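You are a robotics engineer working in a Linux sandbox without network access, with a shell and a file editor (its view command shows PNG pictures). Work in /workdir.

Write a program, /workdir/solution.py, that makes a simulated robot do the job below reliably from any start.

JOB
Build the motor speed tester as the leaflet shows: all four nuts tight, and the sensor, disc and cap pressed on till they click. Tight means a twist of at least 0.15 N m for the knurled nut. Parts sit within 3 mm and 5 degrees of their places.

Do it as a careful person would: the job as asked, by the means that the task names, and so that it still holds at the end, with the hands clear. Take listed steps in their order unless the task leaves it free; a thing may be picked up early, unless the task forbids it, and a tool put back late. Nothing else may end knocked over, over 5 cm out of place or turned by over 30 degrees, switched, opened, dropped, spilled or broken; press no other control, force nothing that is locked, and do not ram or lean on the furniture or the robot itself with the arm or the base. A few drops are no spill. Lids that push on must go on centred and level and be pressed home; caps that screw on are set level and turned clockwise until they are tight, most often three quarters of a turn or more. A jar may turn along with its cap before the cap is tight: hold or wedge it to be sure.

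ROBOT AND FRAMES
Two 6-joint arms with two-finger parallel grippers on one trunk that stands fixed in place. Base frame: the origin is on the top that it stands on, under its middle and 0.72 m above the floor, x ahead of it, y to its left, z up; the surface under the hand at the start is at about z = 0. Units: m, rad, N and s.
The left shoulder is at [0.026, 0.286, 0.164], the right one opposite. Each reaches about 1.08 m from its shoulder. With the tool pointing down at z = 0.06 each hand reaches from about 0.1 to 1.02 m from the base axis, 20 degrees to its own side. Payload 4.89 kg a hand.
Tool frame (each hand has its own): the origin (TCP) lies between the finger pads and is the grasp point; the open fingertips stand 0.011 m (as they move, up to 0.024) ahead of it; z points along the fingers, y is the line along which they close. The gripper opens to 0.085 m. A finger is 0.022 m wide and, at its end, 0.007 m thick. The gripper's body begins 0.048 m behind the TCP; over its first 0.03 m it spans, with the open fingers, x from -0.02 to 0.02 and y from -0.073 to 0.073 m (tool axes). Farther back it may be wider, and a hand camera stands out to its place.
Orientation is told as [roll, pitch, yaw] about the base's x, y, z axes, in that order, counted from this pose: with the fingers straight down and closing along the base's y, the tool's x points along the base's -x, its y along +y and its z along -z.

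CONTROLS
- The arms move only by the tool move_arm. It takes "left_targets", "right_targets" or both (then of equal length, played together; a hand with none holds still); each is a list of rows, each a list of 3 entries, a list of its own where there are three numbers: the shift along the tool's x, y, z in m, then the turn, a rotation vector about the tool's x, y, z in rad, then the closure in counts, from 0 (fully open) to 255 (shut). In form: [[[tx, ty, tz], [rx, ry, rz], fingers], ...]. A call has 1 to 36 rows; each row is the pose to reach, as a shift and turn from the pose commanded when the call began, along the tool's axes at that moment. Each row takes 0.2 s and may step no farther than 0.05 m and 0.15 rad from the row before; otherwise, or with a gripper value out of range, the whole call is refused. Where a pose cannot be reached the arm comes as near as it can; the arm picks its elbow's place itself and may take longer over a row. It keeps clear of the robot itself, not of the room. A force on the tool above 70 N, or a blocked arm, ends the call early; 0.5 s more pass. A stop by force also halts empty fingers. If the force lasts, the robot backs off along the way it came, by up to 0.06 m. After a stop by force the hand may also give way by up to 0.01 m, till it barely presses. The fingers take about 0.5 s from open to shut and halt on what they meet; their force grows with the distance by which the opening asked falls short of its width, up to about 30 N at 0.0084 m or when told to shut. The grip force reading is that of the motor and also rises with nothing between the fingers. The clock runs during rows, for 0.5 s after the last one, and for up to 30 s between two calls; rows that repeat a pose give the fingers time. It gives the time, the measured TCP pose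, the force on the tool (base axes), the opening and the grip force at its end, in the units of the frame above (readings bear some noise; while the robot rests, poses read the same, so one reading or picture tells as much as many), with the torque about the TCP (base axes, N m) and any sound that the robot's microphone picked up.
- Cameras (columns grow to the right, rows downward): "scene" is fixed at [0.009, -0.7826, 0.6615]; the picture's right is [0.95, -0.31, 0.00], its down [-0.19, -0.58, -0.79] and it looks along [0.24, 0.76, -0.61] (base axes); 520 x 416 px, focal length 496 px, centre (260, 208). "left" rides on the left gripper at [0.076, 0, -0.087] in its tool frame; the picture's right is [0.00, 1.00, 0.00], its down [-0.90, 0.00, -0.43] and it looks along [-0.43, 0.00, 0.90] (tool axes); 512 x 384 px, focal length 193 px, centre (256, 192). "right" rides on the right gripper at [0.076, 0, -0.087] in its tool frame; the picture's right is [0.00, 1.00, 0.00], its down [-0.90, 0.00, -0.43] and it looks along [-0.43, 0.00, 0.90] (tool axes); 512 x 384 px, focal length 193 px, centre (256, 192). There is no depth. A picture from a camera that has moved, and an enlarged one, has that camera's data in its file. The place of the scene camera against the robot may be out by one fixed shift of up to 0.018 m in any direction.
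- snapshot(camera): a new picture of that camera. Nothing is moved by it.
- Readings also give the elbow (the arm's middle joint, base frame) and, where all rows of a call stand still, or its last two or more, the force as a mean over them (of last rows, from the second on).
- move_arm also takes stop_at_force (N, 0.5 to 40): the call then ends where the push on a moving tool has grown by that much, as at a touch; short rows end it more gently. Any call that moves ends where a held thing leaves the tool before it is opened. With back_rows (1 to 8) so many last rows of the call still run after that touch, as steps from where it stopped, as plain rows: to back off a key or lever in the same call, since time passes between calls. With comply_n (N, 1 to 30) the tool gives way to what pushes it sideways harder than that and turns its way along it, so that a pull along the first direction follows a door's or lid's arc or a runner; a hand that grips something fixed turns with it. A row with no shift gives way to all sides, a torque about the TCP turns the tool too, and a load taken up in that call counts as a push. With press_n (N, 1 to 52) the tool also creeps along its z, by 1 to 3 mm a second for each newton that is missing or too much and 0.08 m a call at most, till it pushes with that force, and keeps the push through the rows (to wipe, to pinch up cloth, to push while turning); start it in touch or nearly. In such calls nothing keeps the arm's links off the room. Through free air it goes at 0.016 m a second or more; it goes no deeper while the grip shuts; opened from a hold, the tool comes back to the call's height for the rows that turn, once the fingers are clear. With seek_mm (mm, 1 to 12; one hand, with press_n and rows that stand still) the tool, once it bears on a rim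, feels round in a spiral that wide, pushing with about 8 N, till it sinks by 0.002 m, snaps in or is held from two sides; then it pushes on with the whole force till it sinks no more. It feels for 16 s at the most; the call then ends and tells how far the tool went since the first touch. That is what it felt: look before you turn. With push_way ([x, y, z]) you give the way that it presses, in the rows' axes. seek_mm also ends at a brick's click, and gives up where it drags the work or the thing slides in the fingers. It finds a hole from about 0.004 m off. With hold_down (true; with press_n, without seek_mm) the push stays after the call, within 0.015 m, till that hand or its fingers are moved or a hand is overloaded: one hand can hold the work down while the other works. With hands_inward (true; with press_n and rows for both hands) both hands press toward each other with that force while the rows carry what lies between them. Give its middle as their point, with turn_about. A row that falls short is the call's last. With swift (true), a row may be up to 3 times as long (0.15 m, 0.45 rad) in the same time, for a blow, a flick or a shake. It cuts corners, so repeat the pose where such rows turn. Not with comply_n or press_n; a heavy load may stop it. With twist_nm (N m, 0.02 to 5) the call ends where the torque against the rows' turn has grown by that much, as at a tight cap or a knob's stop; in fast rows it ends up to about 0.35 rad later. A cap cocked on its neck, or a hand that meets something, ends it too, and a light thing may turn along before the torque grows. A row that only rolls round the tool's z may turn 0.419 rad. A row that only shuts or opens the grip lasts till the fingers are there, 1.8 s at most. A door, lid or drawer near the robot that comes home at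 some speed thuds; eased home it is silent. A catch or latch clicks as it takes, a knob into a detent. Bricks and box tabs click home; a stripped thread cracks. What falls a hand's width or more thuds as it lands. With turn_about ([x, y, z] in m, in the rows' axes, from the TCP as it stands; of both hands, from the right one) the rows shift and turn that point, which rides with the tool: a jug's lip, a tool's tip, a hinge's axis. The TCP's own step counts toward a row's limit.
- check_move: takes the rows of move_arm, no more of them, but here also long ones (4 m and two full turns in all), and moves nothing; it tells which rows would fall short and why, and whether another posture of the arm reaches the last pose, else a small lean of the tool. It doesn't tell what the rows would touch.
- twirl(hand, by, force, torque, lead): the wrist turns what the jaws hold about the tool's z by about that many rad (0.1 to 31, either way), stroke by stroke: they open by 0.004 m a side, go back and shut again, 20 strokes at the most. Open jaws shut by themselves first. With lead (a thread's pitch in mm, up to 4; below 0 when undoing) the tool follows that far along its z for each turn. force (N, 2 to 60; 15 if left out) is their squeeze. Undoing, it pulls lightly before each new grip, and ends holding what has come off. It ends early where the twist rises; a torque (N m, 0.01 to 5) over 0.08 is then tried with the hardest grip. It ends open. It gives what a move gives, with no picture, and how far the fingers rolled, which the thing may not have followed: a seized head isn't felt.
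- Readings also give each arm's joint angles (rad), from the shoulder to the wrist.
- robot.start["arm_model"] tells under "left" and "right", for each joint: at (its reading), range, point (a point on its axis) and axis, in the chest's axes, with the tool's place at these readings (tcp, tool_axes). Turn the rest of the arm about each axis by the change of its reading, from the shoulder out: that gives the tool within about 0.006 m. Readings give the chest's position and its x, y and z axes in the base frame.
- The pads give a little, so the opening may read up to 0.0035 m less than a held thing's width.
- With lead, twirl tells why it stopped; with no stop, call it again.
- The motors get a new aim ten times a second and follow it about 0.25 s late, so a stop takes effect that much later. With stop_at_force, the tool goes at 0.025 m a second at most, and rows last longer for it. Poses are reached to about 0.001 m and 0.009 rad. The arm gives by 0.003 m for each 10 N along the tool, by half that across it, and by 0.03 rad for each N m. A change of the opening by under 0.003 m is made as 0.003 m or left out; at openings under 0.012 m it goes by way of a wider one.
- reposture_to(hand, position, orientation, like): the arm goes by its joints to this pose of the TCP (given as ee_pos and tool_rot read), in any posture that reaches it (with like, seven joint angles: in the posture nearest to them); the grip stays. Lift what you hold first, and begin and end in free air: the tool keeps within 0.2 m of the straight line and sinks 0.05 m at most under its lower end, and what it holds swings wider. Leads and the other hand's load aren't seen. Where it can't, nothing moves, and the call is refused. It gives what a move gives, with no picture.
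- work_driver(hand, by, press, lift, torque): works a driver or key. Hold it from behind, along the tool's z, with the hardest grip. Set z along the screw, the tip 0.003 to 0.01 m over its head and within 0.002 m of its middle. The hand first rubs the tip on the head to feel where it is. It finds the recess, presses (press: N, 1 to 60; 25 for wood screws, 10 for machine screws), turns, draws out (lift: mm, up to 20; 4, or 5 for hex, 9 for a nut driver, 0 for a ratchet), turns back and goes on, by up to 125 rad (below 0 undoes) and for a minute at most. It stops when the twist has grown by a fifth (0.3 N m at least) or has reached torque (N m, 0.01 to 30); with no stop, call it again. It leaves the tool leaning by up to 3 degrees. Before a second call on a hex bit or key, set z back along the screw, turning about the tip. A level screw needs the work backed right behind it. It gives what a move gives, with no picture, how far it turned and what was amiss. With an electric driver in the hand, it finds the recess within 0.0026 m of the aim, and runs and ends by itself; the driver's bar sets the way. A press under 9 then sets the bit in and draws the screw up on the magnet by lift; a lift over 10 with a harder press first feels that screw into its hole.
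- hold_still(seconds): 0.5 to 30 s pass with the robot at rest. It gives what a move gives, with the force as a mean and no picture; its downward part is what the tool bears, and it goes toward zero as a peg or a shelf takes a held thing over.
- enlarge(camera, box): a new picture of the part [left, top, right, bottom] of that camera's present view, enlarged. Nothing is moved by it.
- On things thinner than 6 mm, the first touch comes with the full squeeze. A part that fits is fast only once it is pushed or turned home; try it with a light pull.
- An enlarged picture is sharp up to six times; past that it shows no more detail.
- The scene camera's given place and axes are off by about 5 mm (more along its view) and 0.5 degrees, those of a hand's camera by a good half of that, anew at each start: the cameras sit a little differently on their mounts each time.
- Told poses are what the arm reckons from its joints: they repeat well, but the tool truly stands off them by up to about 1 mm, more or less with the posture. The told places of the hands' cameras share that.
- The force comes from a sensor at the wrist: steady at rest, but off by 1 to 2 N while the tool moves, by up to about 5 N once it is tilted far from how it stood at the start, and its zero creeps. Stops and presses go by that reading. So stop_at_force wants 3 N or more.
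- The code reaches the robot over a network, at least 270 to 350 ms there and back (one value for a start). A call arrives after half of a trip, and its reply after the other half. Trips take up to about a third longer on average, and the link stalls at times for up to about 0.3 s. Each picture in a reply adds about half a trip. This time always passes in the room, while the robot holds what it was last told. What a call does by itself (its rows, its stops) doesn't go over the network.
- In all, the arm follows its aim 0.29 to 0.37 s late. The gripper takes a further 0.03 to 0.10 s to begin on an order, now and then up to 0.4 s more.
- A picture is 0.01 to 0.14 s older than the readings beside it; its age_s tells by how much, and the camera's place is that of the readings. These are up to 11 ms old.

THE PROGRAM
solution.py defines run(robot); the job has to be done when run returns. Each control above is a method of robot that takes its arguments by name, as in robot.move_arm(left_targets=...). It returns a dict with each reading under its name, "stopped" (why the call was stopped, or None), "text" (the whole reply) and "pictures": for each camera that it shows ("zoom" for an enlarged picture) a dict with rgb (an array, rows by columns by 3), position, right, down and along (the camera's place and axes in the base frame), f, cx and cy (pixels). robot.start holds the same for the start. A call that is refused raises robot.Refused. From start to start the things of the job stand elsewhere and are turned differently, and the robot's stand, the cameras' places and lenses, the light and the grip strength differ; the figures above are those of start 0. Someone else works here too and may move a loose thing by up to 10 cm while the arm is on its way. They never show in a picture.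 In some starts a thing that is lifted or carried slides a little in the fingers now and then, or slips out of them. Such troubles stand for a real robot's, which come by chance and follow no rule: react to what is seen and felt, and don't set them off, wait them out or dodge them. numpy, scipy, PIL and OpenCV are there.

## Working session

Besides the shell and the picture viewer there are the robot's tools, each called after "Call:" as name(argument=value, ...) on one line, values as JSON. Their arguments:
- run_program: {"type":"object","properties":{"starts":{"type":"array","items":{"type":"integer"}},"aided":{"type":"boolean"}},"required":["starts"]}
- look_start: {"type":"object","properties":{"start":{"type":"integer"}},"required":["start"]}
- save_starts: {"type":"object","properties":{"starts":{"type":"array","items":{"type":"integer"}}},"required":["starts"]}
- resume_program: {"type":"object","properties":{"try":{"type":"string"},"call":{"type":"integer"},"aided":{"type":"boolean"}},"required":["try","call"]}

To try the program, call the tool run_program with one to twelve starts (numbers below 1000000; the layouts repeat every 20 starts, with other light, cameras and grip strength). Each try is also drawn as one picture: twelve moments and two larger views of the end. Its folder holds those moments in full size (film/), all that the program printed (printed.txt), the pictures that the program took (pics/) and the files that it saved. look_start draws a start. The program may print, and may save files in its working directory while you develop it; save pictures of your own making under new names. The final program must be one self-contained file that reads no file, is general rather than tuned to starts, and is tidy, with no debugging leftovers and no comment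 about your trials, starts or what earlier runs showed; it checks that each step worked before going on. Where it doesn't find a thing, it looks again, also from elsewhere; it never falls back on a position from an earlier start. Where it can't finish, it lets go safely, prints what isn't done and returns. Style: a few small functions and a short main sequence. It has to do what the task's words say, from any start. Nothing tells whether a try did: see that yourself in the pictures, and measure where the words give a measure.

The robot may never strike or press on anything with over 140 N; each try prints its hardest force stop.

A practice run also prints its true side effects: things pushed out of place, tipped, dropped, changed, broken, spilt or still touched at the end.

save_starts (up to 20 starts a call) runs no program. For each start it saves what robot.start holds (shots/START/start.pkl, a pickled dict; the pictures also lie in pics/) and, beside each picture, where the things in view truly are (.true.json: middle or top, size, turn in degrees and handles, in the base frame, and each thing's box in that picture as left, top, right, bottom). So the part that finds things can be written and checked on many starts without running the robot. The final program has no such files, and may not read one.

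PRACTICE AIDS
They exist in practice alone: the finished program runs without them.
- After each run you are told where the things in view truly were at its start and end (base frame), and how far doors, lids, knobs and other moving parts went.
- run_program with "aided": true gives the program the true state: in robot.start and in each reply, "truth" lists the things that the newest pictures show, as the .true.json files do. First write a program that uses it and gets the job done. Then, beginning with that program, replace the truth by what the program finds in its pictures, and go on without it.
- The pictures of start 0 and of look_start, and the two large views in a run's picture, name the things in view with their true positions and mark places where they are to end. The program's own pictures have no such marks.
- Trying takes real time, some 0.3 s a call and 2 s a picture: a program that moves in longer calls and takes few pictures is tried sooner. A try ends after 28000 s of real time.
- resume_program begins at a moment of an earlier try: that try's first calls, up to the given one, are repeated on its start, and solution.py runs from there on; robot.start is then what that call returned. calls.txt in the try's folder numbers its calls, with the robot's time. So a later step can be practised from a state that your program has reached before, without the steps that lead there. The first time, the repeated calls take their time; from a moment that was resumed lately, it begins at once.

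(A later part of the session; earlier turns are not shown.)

```bash
cd /workdir && ls && wc -l src/* && cat build.sh && cat t53.py && cat t30.py
```

```text
ba.py
build.sh
cal27.pkl
cal7.pkl
dat.py
dev.py
e1.py
ed.py
fl.py
grid.py
lg.py
lib.py
lib0.py
main.py
map.py
metro.py
mont.py
ng.py
ortho0.py
pics
runs
see.py
see2.py
shots
side.py
solution.py
src
src_v0
src_v1
src_v2
src_v3
src_v4
src_v5
start0
t1.py
t10.py
t11.py
t12.py
t13.py
t14.py
t15.py
t16.py
t2.py
t20.py
t21.py
t22.py
t23.py
t24.py
t25.py
t26.py
t27.py
t28.py
t29.py
t3.py
t30.py
t31.py
t32.py
t33.py
t34.py
t35.py
t36.py
t37.py
t4.py
t40.py
t41.py
t42.py
t43.py
t44.py
t45.py
t46.py
t47.py
t48.py
t5.py
t50.py
t51.py
t52.py
t53.py
t6.py
t7.py
t8.py
t9.py
tab.py
tab2.py
x_att.py
x_drag.py
x_drop.py
x_fall.py
x_fall2.py
x_reach.py
x_servo.py
x_trunk.py
   79 src/a_geom.py
  222 src/b_shapes.py
  344 src/c_vision.py
  161 src/d_arm.py
  244 src/e_bench.py
  280 src/f_hold.py
  248 src/g_build.py
 1578 total
#!/bin/sh
# [STOP=k] ./build.sh [final | RUN CALL (embed that state for resume_program)] ; STOP=k ends before step k
cd /workdir
if [ "$1" = final ]; then cat src/*.py | grep -v 'robot.note(' > solution.py; else cat src/*.py dev.py > solution.py; fi
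if [ -n "$2" ]; then echo "_RESUME=($2,'$(base64 -w0 runs/$1/state_$2.z)')" >> solution.py; fi
if [ -n "$STOP" ]; then echo "_STOP=$STOP" >> solution.py; fi
if [ -n "$EXTRA" ]; then cat $EXTRA >> solution.py; fi
python3 -c "import solution"
from t30 import *
for k,s in SH.items():
    if isinstance(s,Fallen):
        out=[]
        for g in tipping_grips(s)[::2][:1]+tipping_grips(s)[::2][-1:]:
            hand=Thing(gripper(round(g.opening*1000)),g.pose); shut=Thing(gripper(round(g.width*1000)),g.pose)
            held=inv(g.pose)@pose(yaw=yaw_of(g.pose))@s.lie@inv(s.tipped.lie); H=inv(held)
            out.append((round(hand.lowest()*1000,1),round(shut.lowest()*1000,1),round(hand.gap(Thing(s,pose()))*1000,1),'put',round(Thing(gripper(round(g.width*1000)),H).lowest()*1000,1),round(tilt_of(H),2)))
        print(k,np.array(out,object).tolist())
# put_down timing
class Done(Exception): pass
for l in 3,13,14:
    b=mkbench(l); import re
    r={3:'024_start103',13:'024_start113',14:'024_start114'}[l]; L=open(rundir(r)+'/log.txt').read(); P=runpics(r)
    ns=[int(m) for m in re.findall(r'\[(\d+)\] snapshot.*look_round',L)][:6]; vs=[runview(P[n],np.zeros(6)) for n in ns]
    for v in vs: v.mask(v.cover)
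    b.survey=Survey(vs,b.middle); b.scenery=[t for t in b.scenery if t.shape is LEAFLET]+[Thing(WALL,pose(.53 if l!=4 else .48)),Thing(TRUNK,pose())]+b.idle.body(pose(*b.idle.shoulder[:2],.35,-1.4*b.idle.sign)@pose(.485-.065*b.idle.sign))
    def go(H): raise Done(H)
    b.go=go
    for s in CAP_DOWN,CAP_OVER,MOTOR_DOWN,POST_DOWN,SENSOR_OVER,PLATE:
        g=next(grips(s)); b.held=Thing(s,inv(g.pose)); b.arm.aim=pose(.2,b.middle+.25,.15); b.arm.reply=dict(b.arm.reply); b.arm.reply[b.arm.side+'_opening']=g.width; b.arm.opening=0; t0=time.time()
        try: put_down(b)
        except Done as e: Q=e.args[0]@b.held.pose; print(l,s.name,Q[:2,3].round(3),round(np.degrees(yaw_of(Q))),round(time.time()-t0,1))
        except Failed as e: print(l,s.name,e,round(time.time()-t0,1))
# offline: plan drags from the truth
from lib import *
from tab2 import truth
class R(FakeRobot):
    def note(s,*a): pass
def mkbench(l):
    b=Bench(R(l)); T=truth(l)
    for t in T:
        P=pose(*t['centre'][:2],t['foot_top_z'][0],np.radians(t['yaw']))
        if t['name']=='steel base': b.tester=[Thing(BASE,P)]
        elif t['name'] in NAMES: b.loose.append(Thing(NAMES[t['name']],P))
        elif 'leaflet' in t['name']:
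            P=pose(t['centre'][0]-.0965,t['centre'][1]); b.scenery+=[Thing(LEAFLET,P),Thing(WALL,P)]
    ps=[t.pose for t in b.loose if t.shape is POST]
    b.loose.insert(0,Thing(BOARD,pose(*np.mean([p[:2,3] for p in ps],0),0,yaw_of(ps[0]))))
    b.view=b.lens; return b
if __name__=='__main__':
  for l in 1,6,10,5:
    b=mkbench(l); base=b.deck(); t0=time.time()
    if l==10: b.loose=[t for t in b.loose if t.shape is not MOTOR]
    base.pose = max((base.pose, base.pose @ pose(yaw=PI)),key=lambda P: apart(P @ pose(0.08), pose(*b.arm.shoulder)))
    holds=ranked_grips(b,base); drag,w=plan_drag(b,base,holds[0]); g=drag_path(base.pose,*drag,1)[0]
    print(l,len(holds),round(stud_reach(b,base.pose),3),np.round(drag,3),[(p.shape.name,p.pose[:2,3]) for p in w],g[:2,3],np.degrees(yaw_of(g)).round(),round(time.time()-t0))
```

```bash
cd /workdir && cat src/a_geom.py src/b_shapes.py src/d_arm.py
```

```text
"""Build the motor speed tester: posts, top plate, nuts, motor, sensor, disc and cap.

One arm does the work while the other stands aside. Every part is found by laying its known
outline over the hand camera's pictures, is measured again in the fingers, and is then set
down by feel. Poses are 4 x 4 matrices in the base frame. A part's origin is the middle of
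its foot; the hand's is the TCP, with z pointing up the fingers and y along their closing.
"""
import re
from contextlib import suppress
from dataclasses import dataclass, field, replace
from functools import cache, partial
from itertools import chain, product

import cv2
import numpy as np
from scipy.spatial import ConvexHull
from scipy.spatial.transform import Rotation

PI = np.pi


class Failed(Exception):
    """A step did not work."""


class OutOfReach(Failed):
    """A move was not begun, because there is no clear way for it."""


# ---------------------------------------------------------------- poses

def pose(x=0.0, y=0.0, z=0.0, yaw=0.0, pitch=0.0, roll=0.0):
    T = np.eye(4)
    T[:3, :3] = Rotation.from_euler("xyz", [roll, pitch, yaw]).as_matrix()
    T[:3, 3] = x, y, z
    return T


def nudge(step):
    """The pose made of a shift (first three) and a rotation vector (last three)."""
    T = np.eye(4)
    T[:3, :3] = cv2.Rodrigues(np.array(step[3:6], float))[0]
    T[:3, 3] = step[:3]
    return T


def step_to(A, B):
    """The shift and rotation vector from pose A to pose B, in the axes of A."""
    T = inv(A) @ B
    return np.r_[T[:3, 3], Rotation.from_matrix(T[:3, :3]).as_rotvec()]


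def inv(T):
    return np.linalg.inv(T)


def moved(T, points):
    return np.asarray(points) @ T[:3, :3].T + T[:3, 3]


def raised(T, dz):
    return pose(z=dz) @ T


def yaw_of(T):
    return np.arctan2(T[1, 0] - T[0, 1], T[0, 0] + T[1, 1])


def tilt_of(T):
    return np.arccos(np.clip(T[2, 2], -1, 1))


def wrap(angle, period=2 * PI):
    return (angle + period / 2) % period - period / 2


def apart(A, B):
    """The level distance between two poses."""
    return np.hypot(*(A[:2, 3] - B[:2, 3]))


# ---------------------------------------------------------------- shapes (drawn in mm)

def ring(radius, x=0, y=0, sides=32):
    angles = np.linspace(0, 2 * PI, sides, endpoint=False)
    return [x, y] + radius / np.cos(PI / sides) * np.c_[np.cos(angles), np.sin(angles)]


def oblong(half_x, half_y, x=0, y=0):
    return [x, y] + np.array([(-1, -1), (1, -1), (1, 1), (-1, 1)]) * [half_x, half_y]


def wrapped(*outlines):
    points = np.vstack(outlines)
    return points[ConvexHull(points).vertices]


def rim(outline, z):
    return np.c_[outline, np.full(len(outline), z)]


def prism(outline, low, high):
    return np.r_[rim(outline, low), rim(outline, high)]


def frame(outline, low, high):
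    """All the edges of a prism."""
    return [rim(outline, low), rim(outline, high)] + [prism([corner], low, high) for corner in outline]


def barrel(radius, low, high):
    """The rims of a cylinder, and its flanks as they show when it lies on its side."""
    return frame(ring(radius), low, high)[:2] + [prism([(0, y)], low, high) for y in (-radius, radius)]


def dotted(loops, spacing):
    """Points along the given closed outlines, and the outline's direction at each."""
    points, ways = [np.zeros((0, 3))], [np.zeros((0, 3))]
    for a, b in [line for loop in loops for line in zip(loop, np.roll(loop, -1, 0))]:
        length = np.linalg.norm(b - a)
        count = max(1, round(length / spacing))
        points.append(np.linspace(a, b, 2 * count + 1)[1::2])
        ways.append(np.tile((b - a) / length, (count, 1)))
    return np.vstack(points) / 1000, np.vstack(ways)


class Shape:
    """Convex blocks that fill a thing, and the closed outlines that a picture shows of it.

    The outlines repeat after a turn by the period. The key is the detail that does not.
    The tint is a strong hue and the height at which it shows. Of a smooth thing only the silhouette counts.
    A long thing may rest on something with one end, and then leans by up to the angle given.
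    """

    def __init__(self, name, blocks, outlines=(), spacing=3, period=0.0, key=(), tint=None,
                 smooth=False, leans=0.0):
        self.name, self.period, self.tint, self.smooth = name, period, tint, smooth
        self.upright, self.lie, self.falls = self, pose(), []
        hulls = [ConvexHull(block) for block in blocks]
        self.blocks = [hull.points[hull.vertices] / 1000 for hull in hulls]
        self.walls = [np.unique(hull.equations.round(5), axis=0) / [1, 1, 1, 1000] for hull in hulls]
        facets = np.vstack([hull.points[hull.simplices] for hull in hulls])
        skin = np.vstack([dotted(facets, 5)[0], *self.blocks])
        self.skin = skin[np.unique((skin / 0.003).round(), axis=0, return_index=True)[1]]
        self.radius = np.hypot(*skin[:, :2].T).max()
        self.height = skin[:, 2].max()
        self.play = (0.006, 0.006, 0.012 * (leans > 0), 0.3 * leans, leans, min(period / 2, 0.006 / self.radius))
        self.edges, self.ways = dotted(outlines, spacing)
        self.key = dotted(key, 0.5)

    def distance(self, points):
        """How far points (in the shape's own axes) lie outside it, at the least."""
        return np.min([(points @ w[:, :3].T + w[:, 3]).max(-1) for w in self.walls], axis=0)


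@dataclass(eq=False)
class Thing:
    shape: Shape
    pose: np.ndarray
    score: float = 0.0
    pivot: np.ndarray = field(default_factory=pose)

    def lowest(self):
        return moved(self.pose, self.shape.skin)[:, 2].min()

    def gap(self, other):
        rough = apart(self.pose, other.pose) - self.shape.radius - other.shape.radius
        if rough > 0.03 + 0.2 * (tilt_of(self.pose) + tilt_of(other.pose)):
            return 0.03
        T = inv(self.pose) @ other.pose
        return min(0.03, self.shape.distance(moved(T, other.shape.skin)).min(),
                   other.shape.distance(moved(inv(T), self.shape.skin)).min())

    def hides(self, points, eye):
        """Which of the points this thing hides from the eye."""
        points, eye = moved(inv(self.pose), points), moved(inv(self.pose), eye)
        hidden = np.zeros(len(points), bool)
        for walls in self.shape.walls:
            start = points @ walls[:, :3].T + walls[:, 3] + 0.0003
            rise = (eye - points) @ walls[:, :3].T + 1e-12
            enter = np.where(rise < 0, -start / rise, 0).max(1)
            leave = np.where(rise > 0, -start / rise, 1).min(1)
            hidden |= (np.maximum(enter, 0) < leave) & (leave < 1)
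        return hidden


class Fallen(Shape):
    """A part as it lies after a fall: spun about its axis, then tilted toward x, both in degrees.

    Its origin is on the table, under the point of its axis that is the given way up from its foot.
    Tipped back by a quarter turn at the most, it takes the shape given first.
    """

    def __init__(self, tipped, spin, tilt, way_up, outlines, key=(), period=2 * PI, leans=0.0):
        part = tipped.upright
        lie = pose(pitch=np.radians(tilt)) @ pose(z=-way_up / 1000, yaw=np.radians(spin))
        lie = raised(lie, -Thing(part, lie).lowest())
        blocks = [1000 * moved(lie, block) for block in part.blocks]
        outlines, key = ([1000 * moved(lie, loop / 1000) for loop in loops] for loops in (outlines, key))
        tint = part.tint and (part.tint[0], 0.02)
        super().__init__(part.name, blocks, outlines, 3 if leans else 1.5, period, key, tint, leans=leans)
        shown = ~Thing(self, pose()).hides(self.edges, np.array([0, 0, 0.3]))
        self.edges, self.ways = self.edges[shown], self.ways[shown]
        self.upright, self.lie, self.tipped = part, lie, tipped
        part.falls.append(self)


def gap(these, those):
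    return min([a.gap(b) for a in these for b in those], default=0.03)


def stripe(index):
    angles = (index + 0.75) * PI / 12 + np.array([-1, -1, 1, 1]) * 0.0675
    return np.c_[np.cos(angles), np.sin(angles)] * np.array([33, 44.25, 44.25, 33])[:, None]


STUDS = [(x, y) for x in (-80, 80) for y in (-25, 25)]
PEGS = [(x, y) for x in (-22, 22) for y in (-22, 22)]
PLATE_RIM = np.array([(94, 37), (66, 37), (66, 29), (-66, 29), (-66, 37), (-94, 37)])
FLANGE = wrapped(ring(19.9), ring(5.3, 0, 23.5, 16), ring(5.3, 0, -23.5, 16))

BASE = Shape("base",
             [prism(oblong(100, 42), 0, 13)] + [prism(ring(3, *p, 8), 13, 119) for p in STUDS],
             [rim(oblong(99.9, 41.9), 13)] + [rim(ring(2, *p, 12), 120) for p in STUDS],
             spacing=5, period=PI)
POST = Shape("post", [prism(oblong(7.5, 7.5), 0, 90)],
             [rim(oblong(7.35, 7.35), 90), rim(ring(3.75, sides=16), 90)], spacing=1.5, period=PI / 2)
BOARD = Shape("peg board", [prism(oblong(40, 40), 0, 8), prism(oblong(25, 25), 8, 26)],
              [rim(oblong(40, 40), 8)], period=PI / 2)
PLATE = Shape("top plate",
              [prism(oblong(66, 29), 0, 8), prism(oblong(14, 37, 80), 0, 8),
               prism(oblong(14, 37, -80), 0, 8), prism(oblong(2, 26), 8, 15)],
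              [rim(np.r_[PLATE_RIM, -PLATE_RIM], 8), rim(ring(19), 8)]
              + [rim(ring(3.55, *p, 12), 8) for p in STUDS],
              spacing=4, period=PI, key=[rim(oblong(4.3, 10.3, -39), 8)], leans=0.1)
NUT = Shape("nut", [prism(ring(8), 0, 3.5), prism(ring(11), 3.5, 14)],
            [rim(ring(10.25), 14), rim(ring(3.3, sides=16), 14)], tint=(47, 0.014))
MOTOR = Shape("motor",
              [prism(ring(17), 0, 46), prism(ring(18), 46, 69), prism(FLANGE, 69, 74),
               prism(ring(7.75, sides=12), 74, 86), prism(ring(5, sides=12), 86, 117)],
              [rim(FLANGE, 74.2), rim(ring(2.4, 0, 23.5, 12), 74.2), rim(ring(2.4, 0, -23.5, 12), 74.2),
               rim(ring(7.85, sides=24), 86.2)], period=PI,
              key=[rim([(-3.8, 3), (3.8, 3)], 117.6)], tint=(42, 0.08))
SENSOR = Shape("sensor", [prism(oblong(11, 14), 7, 19), prism(oblong(4, 10), 0, 7)],
               [rim(oblong(11, 14), 19), rim(oblong(3, 3, 0, 5), 20), rim(oblong(3, 3, 0, -5), 20)],
               spacing=2, period=PI, tint=(145, 0.019))
DISC = Shape("disc", [prism(ring(46, sides=24), 0, 3.7), prism(ring(12.5, sides=16), 3.7, 18)],
             [rim(stripe(k), 3.7) for k in range(24)], spacing=6, period=PI / 12,
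             key=[rim([(-3.8, 3.45), (3.8, 3.45)], 18), rim(np.minimum(ring(5.35), [9, 3.45]), 18)])
CAP = Shape("cap", [prism(ring(12.9), 0.5, 18.3)], [rim(ring(12.9), 18.3), rim(ring(12.9), 0.5)],
            tint=(0, 0.018), smooth=True)

POST_DOWN = Fallen(POST, 0, 90, 45, [np.array([(-7.5, y, 45 + z) for y, z in oblong(7.4, 45)])],
                   period=PI, leans=0.2)
MOTOR_DOWN = Fallen(MOTOR, 0, 88, 80, barrel(17, 0, 14) + barrel(17, 14, 46)[2:] + barrel(18, 46, 69)
                    + barrel(20, 69, 74)[:2] + barrel(7.75, 74, 86) + barrel(4.7, 86, 116)[2:], leans=0.15)
NUT_LEANING = Fallen(NUT, 0, 49, 8.5, barrel(10.5, 3.7, 14) + [rim(ring(3.3, sides=16), 14)])
NUT_DOWN = Fallen(NUT, 0, 90, 8.5, barrel(10.6, 3.7, 14) + barrel(7.9, 0, 3.2))
NUT_OVER = Fallen(NUT_DOWN, 0, 180, 0, [rim(ring(10.8), 5), rim(ring(3.3, sides=16), 0)],
                  [rim(ring(9.2), 2.5)], period=0)
CAP_DOWN = Fallen(CAP, 0, 90, 9.5, barrel(12.9, 0.1, 18.9) + [rim(ring(13), 15.5)])
CAP_OVER = Fallen(CAP_DOWN, 0, 180, 0, [rim(ring(12.9), 0.5), rim(ring(5.2), 0.5)],
                  [rim(ring(4, 5), 0.5)], period=0)
SENSOR_EDGES = (frame(oblong(11, 14), 7, 19) + frame(oblong(4, 10), 1, 7)
                + [rim(oblong(3, 3, 0, y), 20) for y in (-5, 5)])
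SENSOR_LEANING, SENSOR_DOWN, SENSOR_STEEP, SENSOR_ON_END = (
    Fallen(SENSOR, spin, tilt, 13, SENSOR_EDGES) for spin, tilt in ((0, 40), (0, 90), (90, 54), (90, 90)))
SENSOR_OVER = Fallen(SENSOR_DOWN, 0, 180, 13, SENSOR_EDGES, period=PI)
OVERTURNED = {NUT: NUT_OVER, CAP: CAP_OVER}  # their outlines are much like those of the upright parts

PATCH = Shape("table", [prism(oblong(90, 90), 0, 1)], [rim(oblong(90, 90), 0)], spacing=90)
LEAFLET = Shape("leaflet",
                [np.array([(x, y, z) for y in (-210, 210) for x, z in ((0, 0), (193, 265), (193, 0))])],
                [np.array([(0, -210, 0), (0, 210, 0), (193, 210, 265), (193, -210, 265)])], spacing=10)
WALL = Shape("wall", [prism(oblong(100, 1000, 300), 0, 700)])  # seen from a leaflet's foot
TRUNK = Shape("trunk", [prism(oblong(80, 300, -60), 0, 600)])
COLUMN = Shape("arm's foot", [prism(ring(76, sides=16), 0, 25), prism(ring(62, sides=16), 25, 235)])
HOUSING = Shape("arm's shoulder",
                [np.r_[prism(ring(66, sides=12), 0, 165), prism(ring(35, sides=12), 0, 205)]])
UPPER_ARM = Shape("upper arm", [prism(ring(52, sides=8), z, z + 100) for z in range(0, 400, 100)])


def tip_length(opening):
    """How far the fingertips stand ahead of the TCP."""
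    return 0.057 * np.sqrt(1 - (opening / 0.114 - 0.104) ** 2) - 0.0329


@cache
def gripper(opening):
    """The hand's shape at an opening given in mm."""
    w, tip = opening / 2, -1000 * tip_length(opening / 1000)
    finger = [[(11, w, tip), (11, w + 7.5, tip), (11, w + 13, tip + 7), (11, w + 13, tip + 38),
               (11, w, tip + 38)],
              [(14, w + 8, tip + 20), (14, w + 14, tip + 20), (20, w + 34, tip + 45), (20, w, tip + 38),
               (20, 63 + w / 3, 65 + w * 0.7), (20, 30, 105), (20, 12, 60)]]
    blocks = [np.r_[np.multiply(part, [1, side, 1]), np.multiply(part, [-1, side, 1])]
              for part in finger for side in (-1, 1)]
    return Shape("hand", blocks + [
        prism(oblong(20, 30), 49, 103), prism(oblong(37, 30), 75, 103),
        prism(ring(46, sides=12), 103, 300),
        prism(oblong(13, 18, 43), 85, 125), prism(oblong(31, 14, -68), 84, 120)])


# ---------------------------------------------------------------- the arm

FULL_OPENING = 0.085
TO_TOOL = np.array([-1, 1, -1, -1, 1, -1])
JITTER = np.diag([0.0003] * 3 + [0.003] * 3) ** 2


class Arm:
    """One arm, moved to absolute poses of its hand."""

    def __init__(self, robot, side):
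        self.robot, self.side = robot, side
        self.sign = 1 if side == "right" else -1
        self.shoulder = np.add(robot.start["chest position"],
                               robot.start["arm_model"][side]["point"][0])
        self.reply, self.sounds, self.opening = robot.start, [], FULL_OPENING
        self.aim, self.doubt = self.hand, JITTER

    def read(self, name):
        return self.reply[f"{self.side}_{name}"]

    @property
    def hand(self):
        return pose(*self.read("ee_pos"), *self.read("tool_rot")[::-1])

    def posture(self, H):
        """The arm's heading, its wrist's roll and its upper arm's lean; None out of reach."""
        wrist = moved(H, [0, 0, 0.242]) - self.shoulder
        if np.hypot(*wrist[:2]) < 0.15:
            return None
        heading = (np.arctan2(wrist[1], wrist[0])
                   - self.sign * np.arcsin(0.134 / np.hypot(*wrist[:2])))
        across = np.array([-np.sin(heading), np.cos(heading), 0])
        ahead = np.cross(across, H[:3, 2])
        ahead /= np.linalg.norm(ahead)
        roll = np.arctan2(-ahead @ H[:3, 1], ahead @ H[:3, 0])
        fold = wrist - 0.1 * ahead - 0.134 * self.sign * across
        span = np.linalg.norm(fold)
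        if not 0.15 < span < 0.8:
            return None
        lean = (np.arctan2(fold @ np.cross(across, [0, 0, 1]), fold[2])
                - np.arccos((0.425 ** 2 + span ** 2 - 0.392 ** 2) / (2 * 0.425 * span)))
        return heading, roll, lean

    def body(self, H):
        """The arm's foot, its shoulder, which swings low over the table, and its upper arm."""
        heading, _, lean = self.posture(H)
        joint = pose(*self.shoulder, heading)
        return [Thing(COLUMN, pose(*self.shoulder[:2])),
                Thing(HOUSING, joint @ pose(roll=-self.sign * PI / 2)),
                Thing(UPPER_ARM, joint @ pose(y=0.134 * self.sign, pitch=lean))]

    def reaches(self, H):
        """Whether the arm takes this pose without meeting a stop or itself."""
        posture = self.posture(H)
        return (posture is not None and abs(posture[1]) < 2.8 and posture[2] > -0.88
                and all(Thing(gripper(40), H).gap(link) > margin
                        for link, margin in zip(self.body(H), (0.015, 0.022, 0.022))))

    def swings_clear(self, H, things):
        """Whether the shoulder passes all these things as the arm swings outward to H."""
        for thing in things:
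            if apart(thing.pose, pose(*self.shoulder)) < 0.22 + thing.shape.radius:
                x, y, z = (moved(thing.pose, thing.shape.skin) - [*self.shoulder[:2], 0]).T
                radius = np.maximum(np.hypot(x, y), 0.07)
                limits = self.sign * np.arctan2(y, x) - np.arccos(0.07 / radius)
                if np.any((radius < 0.215) & (z > 0.085) & (limits > self.sign * self.posture(H)[0])):
                    return False
        return True

    def route(self, A, B):
        """Poses from A to B: straight, but wide of the shoulder and of the wrist's stop."""
        def spell(H):
            x, y, z = H[:3, 3] - self.shoulder
            heading, roll, _ = self.posture(H) or (np.arctan2(y, x), 0, 0)
            yaw = heading + roll + wrap(yaw_of(H) - heading - roll)
            lean = Rotation.from_matrix((H @ pose(yaw=-yaw))[:3, :3]).as_rotvec()
            return np.r_[x, y, z, lean, yaw]

        line = np.linspace(spell(A), spell(B), 400)
        radius = np.hypot(line[:, 0], line[:, 1])
        wide = np.minimum(np.linspace(radius[0], radius[-1], 400), 0.3)
        line[:, :2] *= np.maximum(1, wide / radius)[:, None]
        steps = np.diff(line, axis=0)
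        cost = np.maximum(np.linalg.norm(steps[:, :3], axis=1) / 0.044,
                          np.linalg.norm(steps[:, 3:], axis=1) / 0.13).cumsum()
        marks = np.linspace(0, cost[-1], int(cost[-1]) + 2)[1:]
        return [pose(*self.shoulder) @ nudge(p) @ pose(yaw=p[6])
                for p in line[1 + np.searchsorted(cost, marks)]]

    def rows(self, path):
        closure = int(round(255 * (1 - self.opening / FULL_OPENING)))
        steps = [step_to(self.aim, H) * TO_TOOL for H in path]
        return {f"{self.side}_targets": [[list(s[:3]), list(s[3:]), closure] for s in steps]}

    def hear(self, reply, wanted=None):
        """Take in a reply, and reckon from it the pose that the arm now aims at."""
        self.reply = reply
        self.sounds += re.findall("heard: (.*)", reply["text"])
        if "left the tool" in (reply["stopped"] or ""):
            self.aim, self.doubt = self.hand, JITTER
            raise Failed("the part slipped out of the fingers")
        if wanted is None or np.any(abs(step_to(wanted, self.hand)) > [0.003] * 3 + [0.03] * 3):
            self.aim, self.doubt = self.hand, JITTER
            return False
        back = inv(wanted) @ self.aim
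        carry = np.kron(np.eye(2), back[:3, :3])
        carry[:3, 3:] = np.cross(back[:3, 3], back[:3, :3], axis=0)
        doubt = carry @ self.doubt @ carry.T + 0.01 * JITTER
        gain = doubt @ inv(doubt + JITTER)
        self.aim, self.doubt = wanted @ nudge(gain @ step_to(wanted, self.hand)), doubt - gain @ doubt
        return True

    def follow(self, path, **options):
        """Play a path; tell whether it ran to its end."""
        while path:
            part, path = path[:30], path[30:]
            reply = self.robot.move_arm(**self.rows(part + part[-1:]), **options)
            if not self.hear(reply, None if reply["stopped"] else part[-1]):
                return False
        return True

    def press(self, force, **options):
        """Push down with this force."""
        down = list(-self.aim[2, :3] * TO_TOOL[:3])
        self.hear(self.robot.move_arm(**self.rows([self.aim] * 4), press_n=force, push_way=down, **options))

    def straight(self, H, row=0.04, **options):
        step = step_to(self.aim, H)
        count = int(max(np.linalg.norm(step[:3]) / row, np.linalg.norm(step[3:]) / 0.135)) + 1
        path = [self.aim @ nudge(step * k / count) for k in range(1, count + 1)]
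        return self.follow(path, **options)

    def set_fingers(self, opening):
        self.opening = min(opening, FULL_OPENING)
        self.follow([self.aim])

    def way(self, H, height, wide=0.0):
        """The poses up to the given height, along it no nearer the arm's axis than wide, and down to H."""
        def outward(P):
            line = P[:2, 3] - self.shoulder[:2]
            return pose(*line * max(0, wide / np.hypot(*line) - 1)) @ P

        top = max(height, H[2, 3])
        A, B = raised(self.aim, max(0, top - self.aim[2, 3])), raised(H, top - H[2, 3])
        return [[P for ends in zip(leg, leg[1:]) if abs(step_to(*ends)).max() > 1e-4 for P in self.route(*ends)]
                for leg in ([self.aim, A], [A, outward(A), outward(B), B], [B, H])]

    def travel(self, path):
        if not self.follow(path) and (self.reply["stopped"] or apart(self.aim, path[-1]) > 0.03):
            raise Failed("the arm did not get there")

    def stand_aside(self):
        """Draw the hand in and swing it out to the arm's own side."""
        rest = pose(*self.shoulder[:2], 0.35, -1.4 * self.sign) @ pose(0.485 - 0.065 * self.sign)
        if apart(self.aim, rest) > 0.02:
            line = self.aim[:2, 3] - self.shoulder[:2]
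            for H in pose(*self.shoulder[:2] + 0.42 * line / np.hypot(*line), 0.35), rest:
                self.travel(sum(self.way(H, 0.35), []))
```

```bash
cd /workdir && cat src/c_vision.py
```

```text
# ---------------------------------------------------------------- pictures

MOUNT_SPREAD = np.array([0.003, 0.003, 0.006, 0.005, 0.005, 0.005])


class View:
    """A picture and its camera. The mount is the camera's error, shared by all its pictures."""

    def __init__(self, picture, mount, cover=()):
        self.told = np.eye(4)
        self.told[:3] = np.transpose([picture[k] for k in ("right", "down", "along", "position")])
        self.mount, self.focal, self.middle = mount, picture["f"], (picture["cx"], picture["cy"])
        self.cover = cover
        self.colour = cv2.GaussianBlur(np.float32(picture["rgb"]), (0, 0), 0.8)
        tone = np.log(self.colour + 20)
        self.tone = 2 * tone - tone.mean(2, keepdims=True)
        self.field = edge_field(self.tone)
        self.clear = np.pad(np.ones(np.subtract(tone.shape[:2], 6), np.float32), 3)

    def mask(self, things):
        """Leave the part of the picture that these things cover out of account."""
        for thing in things:
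            for block in thing.shape.blocks:
                points = moved(thing.pose, block)
                if self.depth(points).min() > 0.005:
                    cv2.fillConvexPoly(self.clear, cv2.convexHull(np.int32(self.pixels(points))), 0)

    @property
    def camera(self):
        return self.told @ nudge(self.mount)

    def depth(self, points):
        return moved(inv(self.camera), points)[..., 2]

    def pixels(self, points):
        seen = moved(inv(self.camera), points)
        return seen[..., :2] / np.maximum(seen[..., 2:], 1e-3) * self.focal + self.middle

    def normals(self, points, ways):
        """Where edges lie in the picture, and the directions across them."""
        at = self.pixels(points)
        along = self.pixels(points + 1e-4 * ways) - at
        return at, along[..., ::-1] * [1, -1] / (np.linalg.norm(along, axis=-1, keepdims=True) + 1e-9)

    def visible(self, thing, others=()):
        points, eye = moved(thing.pose, thing.shape.edges), self.camera[:3, 3]
        seen = lookup(self.clear, self.pixels(points)[None])[0] > 0.99
        for other in (*self.cover, *others):
            seen &= ~other.hides(points, eye)
        return seen & ~thing.hides(points + thing.shape.smooth * (points - eye), eye)

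    def shows_colour(self, thing):
        """Whether the thing has its tint here."""
        hue, z = thing.shape.tint
        spots = self.pixels(moved(thing.pose, [rim(ring(radius), z) for radius in (0.005, 0.007, 0.009)]))
        return tinted(lookup(self.colour, spots), hue).mean(1).max() > 0.45

    def mottled(self, thing):
        """Whether the picture is uneven along the thing's key."""
        tones = lookup(self.tone, self.pixels(moved(thing.pose, thing.shape.key[0]))[None]).mean(2)
        return abs(tones - np.roll(tones, 3)).mean() > 0.075


def lookup(image, pixels, way=cv2.INTER_LINEAR):
    return cv2.remap(image, np.float32(np.clip(pixels - 0.5, -9, 9999)), None, way)


def edge_field(tone):
    """Each pixel's edge as a vector at twice its normal's angle, of length 0 to 1."""
    gx, gy = cv2.Sobel(tone, -1, 1, 0) / 8, cv2.Sobel(tone, -1, 0, 1) / 8
    field = np.dstack([(gx * gx - gy * gy).sum(2), 2 * (gx * gy).sum(2)])
    return field / (np.linalg.norm(field, axis=2, keepdims=True) + 0.0025)


def doubled(normals):
    x, y = normals[..., 0], normals[..., 1]
    return np.stack([x * x - y * y, 2 * x * y], -1)


def tinted(colour, hue):
    """How well colours match a strong hue (in degrees), from 0 to 1. Glare may be any hue."""
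    hsv = cv2.cvtColor(np.float32(colour) / 255, cv2.COLOR_RGB2HSV)
    match = (np.clip(2 - abs(wrap(hsv[..., 0] - hue, 360)) / 16, 0, 1)
             * np.clip(hsv[..., 1] * 6 - 1.5, 0, 1))
    return np.maximum(match, 0.4 * (colour[..., 1] > 0.9 * np.percentile(colour[..., 1], 99.9)))


# ---------------------------------------------------------------- finding things on the table

CELL = 0.002


def peaks(heights, count, spacing):
    """The highest cells of a map, no two of them nearer than the spacing."""
    left = heights.copy()
    for _ in range(count):
        row, column = np.unravel_index(left.argmax(), left.shape)
        cv2.circle(left, (column, row), int(spacing / CELL), -1, -1)
        yield row, column


class Survey:
    """Pictures of the table, laid out flat at any height and searched for outlines."""

    def __init__(self, views, y, x=0.33, reach=(0.37, 0.6)):
        self.views, self.layers = views, {}
        self.grid = np.dstack(np.meshgrid(*[np.arange(-half, half, CELL) for half in reach])) + [x, y]

    def flatten(self, z, picture_of, sharpness):
        """A mean of what the views show at height z, in which steep views weigh more; and where any does."""
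        points = np.dstack([self.grid, np.full(self.grid.shape[:2], z)])
        layer, total = 0, 0
        for view in self.views:
            at = view.pixels(points)
            steep = (view.camera[2, 3] - z) / np.linalg.norm(points - view.camera[:3, 3], axis=2)
            weight = np.float32(cv2.erode(lookup(view.clear, at), np.ones((5, 5))) * steep ** sharpness)
            layer, total = layer + np.atleast_3d(picture_of(view, at)) * weight[..., None], total + weight
        return layer / (total[..., None] + 1e-6), total > 0.01

    def edges(self, z):
        if z not in self.layers:
            self.layers[z] = self.flatten(z, lambda view, at: edge_field(lookup(view.tone, at)), 8)
        return self.layers[z]

    def tint(self, hue, z):
        def blots(view, at):
            return cv2.dilate(cv2.blur(tinted(lookup(view.colour, at), hue), (3, 3)), np.ones((9, 9)))

        return self.flatten(z, blots, 2)[0][..., 0]

    def match(self, shape, z, yaw):
        """How well the shape's outline fits at each place, turned so and standing at height z."""
        points = moved(pose(z=z, yaw=yaw), shape.edges)
        across = doubled(moved(pose(yaw=yaw + PI / 2), shape.ways))
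        margin = int(shape.radius / CELL) + 2
        rows, columns = self.grid.shape[:2]
        total = np.zeros((rows, columns), np.float32)
        levels = (points[:, 2] / CELL).round() * CELL
        for level in np.unique(levels):
            field = np.pad(self.edges(level)[0].transpose(2, 0, 1), [(0, 0)] + [(margin, margin)] * 2)
            chosen = levels == level
            cells = np.int32((points[chosen, :2] / CELL).round()) + margin
            for (i, j), weights in zip(cells, across[chosen] / len(points)):
                for plane, weight in zip(field, weights):
                    total = cv2.scaleAdd(plane[j:j + rows, i:i + columns], weight, total)
        return total

    def candidates(self, shape, count, heights=None):
        """The likeliest places of a shape, best first."""
        if count < 1:
            return []
        heights = heights or ((0.0, 0.012) if shape is PLATE else (0.0,))
        turns = max(1, int(shape.period * shape.radius / 0.004))
        trials = list(product(heights, np.arange(turns) * shape.period / turns))
        best, index = np.full(self.grid.shape[:2], -1, np.float32), 0
        for k, trial in enumerate(trials):
            score = self.match(shape, *trial)
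            best, index = np.maximum(best, score), np.where(score > best, k, index)
        if shape.tint:
            best *= np.minimum(1, 0.25 + self.tint(*shape.tint))
        best *= np.clip(2 - abs(self.grid[..., 1] - self.grid[..., 1].mean()) / 0.32, 0.7, 1)
        return [Thing(shape, pose(*self.grid[at], *trials[index[at]]), best[at])
                for at in peaks(best, count, max(0.012, 0.6 * shape.radius))]

    def guesses(self, shape, heights):
        """The likeliest poses of a part that may stand or lie in any way, end for end too."""
        kinds = [kind for kind in [shape] + shape.falls if kind not in OVERTURNED.values()]
        return [replace(guess, pose=guess.pose @ pose(yaw=turn))
                for kind in kinds for guess in self.candidates(kind, 2, heights) if guess.score > 0.25
                for turn in ((0, PI) if kind.period > PI and shape is not MOTOR else (0,))]

    def marks(self):
        """How much shows at or next to each place of the table, from 0 to 1; 1 where it is out of sight."""
        edges, seen = self.edges(0.0)
        return cv2.dilate(np.where(seen, np.linalg.norm(edges, axis=2), 1), np.ones((3, 3)))

    def changes(self, marks):
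        """The places where something shows that is not among these earlier marks."""
        fresh = cv2.GaussianBlur(np.linalg.norm(self.edges(0.0)[0], axis=2) * (1 - marks), (0, 0), 4)
        fresh *= np.all(abs(self.grid - self.grid.mean((0, 1))) < (0.27, 0.43), axis=2)
        return [pose(*self.grid[at]) for at in peaks(fresh, 8, 0.06) if fresh[at] > 0.25]

    def room(self, points):
        """How far each of these points lies from anything that shows on the table."""
        edges, seen = self.edges(0.0)
        bare = seen & (np.linalg.norm(cv2.blur(edges, (2, 2)), axis=2) < 0.4)
        room = CELL * cv2.distanceTransform(np.uint8(bare), cv2.DIST_L2, 3)
        return lookup(room, (points[..., :2] - self.grid[0, 0]) / CELL + 0.5)


# ---------------------------------------------------------------- measuring things

def rate(poses, points, ways, view, blur):
    """For each pose, the sum of the edges met by an outline, and how many of its points show."""
    field = cv2.GaussianBlur(view.field, (0, 0), blur)
    turns = poses[:, :3, :3].transpose(0, 2, 1)
    at, across = view.normals(points @ turns + poses[:, None, :3, 3], ways @ turns)
    clear = lookup(view.clear, at)
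    return ((lookup(field, at) * doubled(across)).sum(2) * clear).sum(1), clear.sum(1)


def search(thing, views, spread, others=()):
    """Move a thing to the best of many poses round it; spread bounds each of the six ways."""
    dice = np.random.default_rng(0)
    best = thing.pose
    for scale in 1.0, 0.4, 0.15:
        steps = dice.uniform(-scale, scale, (1500, 6)) * spread
        poses = np.tile(np.eye(4), (len(steps), 1, 1))
        poses[:, :3, :3], poses[:, :3, 3] = Rotation.from_rotvec(steps[:, 3:]).as_matrix(), steps[:, :3]
        poses, total = best @ thing.pivot @ poses @ inv(thing.pivot), 0
        for view in views:
            seen = view.visible(thing, others)
            if seen.any():
                blur = 0.7 + 0.1 * scale * max(spread[:3]) * view.focal / view.depth(best[:3, 3])
                total = total + rate(poses, thing.shape.edges[seen], thing.shape.ways[seen], view, blur)[0]
        best = poses[np.argmax(total)]
    thing.pose = best


def nearest_edges(view, points, ways, reach):
    """The picture's edge next to each point: its place, its normal and whether there is one."""
    at, across = view.normals(points, ways)
    offsets = np.arange(-reach - 1.25, reach + 1.3, 0.25)
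    colours = lookup(view.colour, at[:, None] + offsets[:, None] * across[:, None], cv2.INTER_CUBIC)
    change = colours[:, 8:] - colours[:, :-8]
    slope = np.linalg.norm(2 * change - change.mean(2, keepdims=True), axis=2)
    slope /= colours.mean((1, 2))[:, None] + 20
    before, here, after, offsets = slope[:, :-2], slope[:, 1:-1], slope[:, 2:], offsets[5:-5]
    merit = ((here >= before) & (here > after)) * here * np.exp(-(offsets / reach) ** 2)
    pick = np.arange(len(at)), merit.argmax(1)
    shift = offsets[pick[1]] + 0.125 * (after - before)[pick] / (2 * here - before - after + 1e-9)[pick]
    return at + np.clip(shift, -reach, reach)[:, None] * across, across, merit[pick] > 0.05


def solve(misfit, values, prior, sigma):
    """One round of least squares that heeds the prior and pays little heed to stray edges."""
    free = np.flatnonzero(sigma)
    misses, ways = misfit(values), np.eye(len(values))[free]
    slopes = np.transpose([(misfit(values + 1e-5 * way) - misses) / 1e-5 for way in ways])
    stiffness, step = np.take(sigma, free) ** -2.0, np.zeros(len(free))
    for _ in range(12):
        weighed = slopes.T / (0.1 + (misses + slopes @ step) ** 2)
        step = -np.linalg.solve(weighed @ slopes + np.diag(stiffness),
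                                weighed @ misses + stiffness * (values - prior)[free])
    return values + step @ ways


def snap(thing, views, spread, others):
    """Fit a thing to the edges in the pictures, and score it by the share of its outline found."""
    start, step = thing.pose @ thing.pivot, np.zeros(6)

    def misfit(step):
        thing.pose = start @ nudge(step) @ inv(thing.pivot)
        return np.concatenate([((view.pixels(moved(thing.pose, points)) - at) * across).sum(1) / reach
                               for view, points, at, across, reach in pairs] + [[]])

    for leeway in np.geomspace(0.0015, 0.0003, 7):
        pairs, shown = [], 0
        for view in views:
            seen = view.visible(thing, others)
            if seen.any():
                points, ways = thing.shape.edges[seen], thing.shape.ways[seen] @ thing.pose[:3, :3].T
                reach = 1 + leeway * view.focal / view.depth(moved(thing.pose, points.mean(0)))
                at, across, found = nearest_edges(view, moved(thing.pose, points), ways, reach)
                pairs.append((view, points[found], at[found], across[found], reach))
                shown += seen.sum()
        step = solve(misfit, step, 0, spread)
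        misses = misfit(step)
    thing.score = (abs(misses) < 0.5).sum() / max(shown, 0.25 * len(thing.shape.edges))


def measure(thing, views, spread=None, others=()):
    """A copy of the thing, where the pictures show it."""
    thing, spread = replace(thing), thing.shape.play if spread is None else spread
    search(thing, views, spread, others)
    snap(thing, views, spread, others)
    return thing


def likeliest(guesses, views, others):
    """Those guesses that the pictures bear out, at whatever height, the best first."""
    fits = []
    for guess in guesses:
        rise = 0.006 * (len(views) > 1 or guess.pose[2, 3] > 0)
        fit = measure(guess, views, np.maximum(guess.shape.play, [0, 0, rise, 0, 0, 0]), others)
        if fit.score > 0.5 and (not fit.shape.tint or any(view.shows_colour(fit) for view in views)):
            fits.append(fit)
    return sorted(fits, key=lambda fit: -fit.score)


def calibrate(thing, views):
    """Fit the camera's mount, and the thing's place, so that all pictures of the thing agree."""
    mount, start, edges = views[0].mount, thing.pose, thing.shape.edges
    copies = [measure(thing, [view], (0.01, 0.01, 0.012, 0.01, 0.01, 0.06)) for view in views]
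    best = max(copy.score for copy in copies)
    wanted = [(view, view.pixels(moved(copy.pose, edges)))
              for view, copy in zip(views, copies) if copy.score > 0.6 * best]

    def misfit(values):
        mount[:], thing.pose = values[:6], start @ nudge(values[6:])
        return np.concatenate([(view.pixels(moved(thing.pose, edges)) - at).ravel() / view.focal * 100
                               for view, at in wanted])

    values = np.r_[mount, np.zeros(6)]
    for _ in range(4):
        values = solve(misfit, values, 0, np.r_[MOUNT_SPREAD, 0.02, 0.02, 0, 0, 0, 0.2])
    misfit(values)


def key_merits(thing, views):
    """The turns of a thing that its outline leaves open, and how well its key fits in each."""
    turns = np.arange(0, 2 * PI - 0.01, thing.shape.period)
    poses = np.array([thing.pose @ pose(yaw=turn) for turn in turns])
    merits = sum(rate(poses, *thing.shape.key, view, 0.0002 * view.focal / view.depth(poses[0, :3, 3]))[0]
                 for view in views)
    return poses, merits / len(thing.shape.key[0])


def find_mat(view):
    """The y of the middle of the blue mat."""
    x, y = np.meshgrid(np.arange(0.05, 0.7, 0.01), np.arange(-1.2, 1.2, 0.01), indexing="ij")
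    points = np.dstack([x, y, 0 * x])
    red, green, blue = lookup(view.colour, view.pixels(points)).transpose(2, 0, 1)
    blueness = (blue - np.maximum(red, 0.7 * green)) / (blue + red + 10)
    mat = (blueness > 0.72 * np.percentile(blueness, 97)) & (blue < 200)
    cover = np.convolve(mat.sum(0), np.ones(54), "same")
    return y[0, cover >= 0.97 * cover.max()].mean()


def find_leaflets(views, middle):
    """The leaflets that stand behind and beside the mat."""
    places = np.array(list(product(np.arange(0.35, 0.65, 0.005), middle + np.arange(-0.8, 0.8, 0.01))))
    poses = np.tile(np.eye(4), (len(places), 1, 1))
    poses[:, :2, 3] = places
    met, shown = np.sum([rate(poses, LEAFLET.edges[::3], LEAFLET.ways[::3], view, 1.5)
                         for view in views], axis=0)
    merit, found = met / (shown + 10), []
    while merit.max() > 0:
        best = merit.argmax()
        merit[abs(places[:, 1] - places[best, 1]) < 0.45] = 0
        found.append(measure(Thing(LEAFLET, poses[best]), views, (0.02, 0.03, 0, 0, 0, 0.07)))
    return found
```

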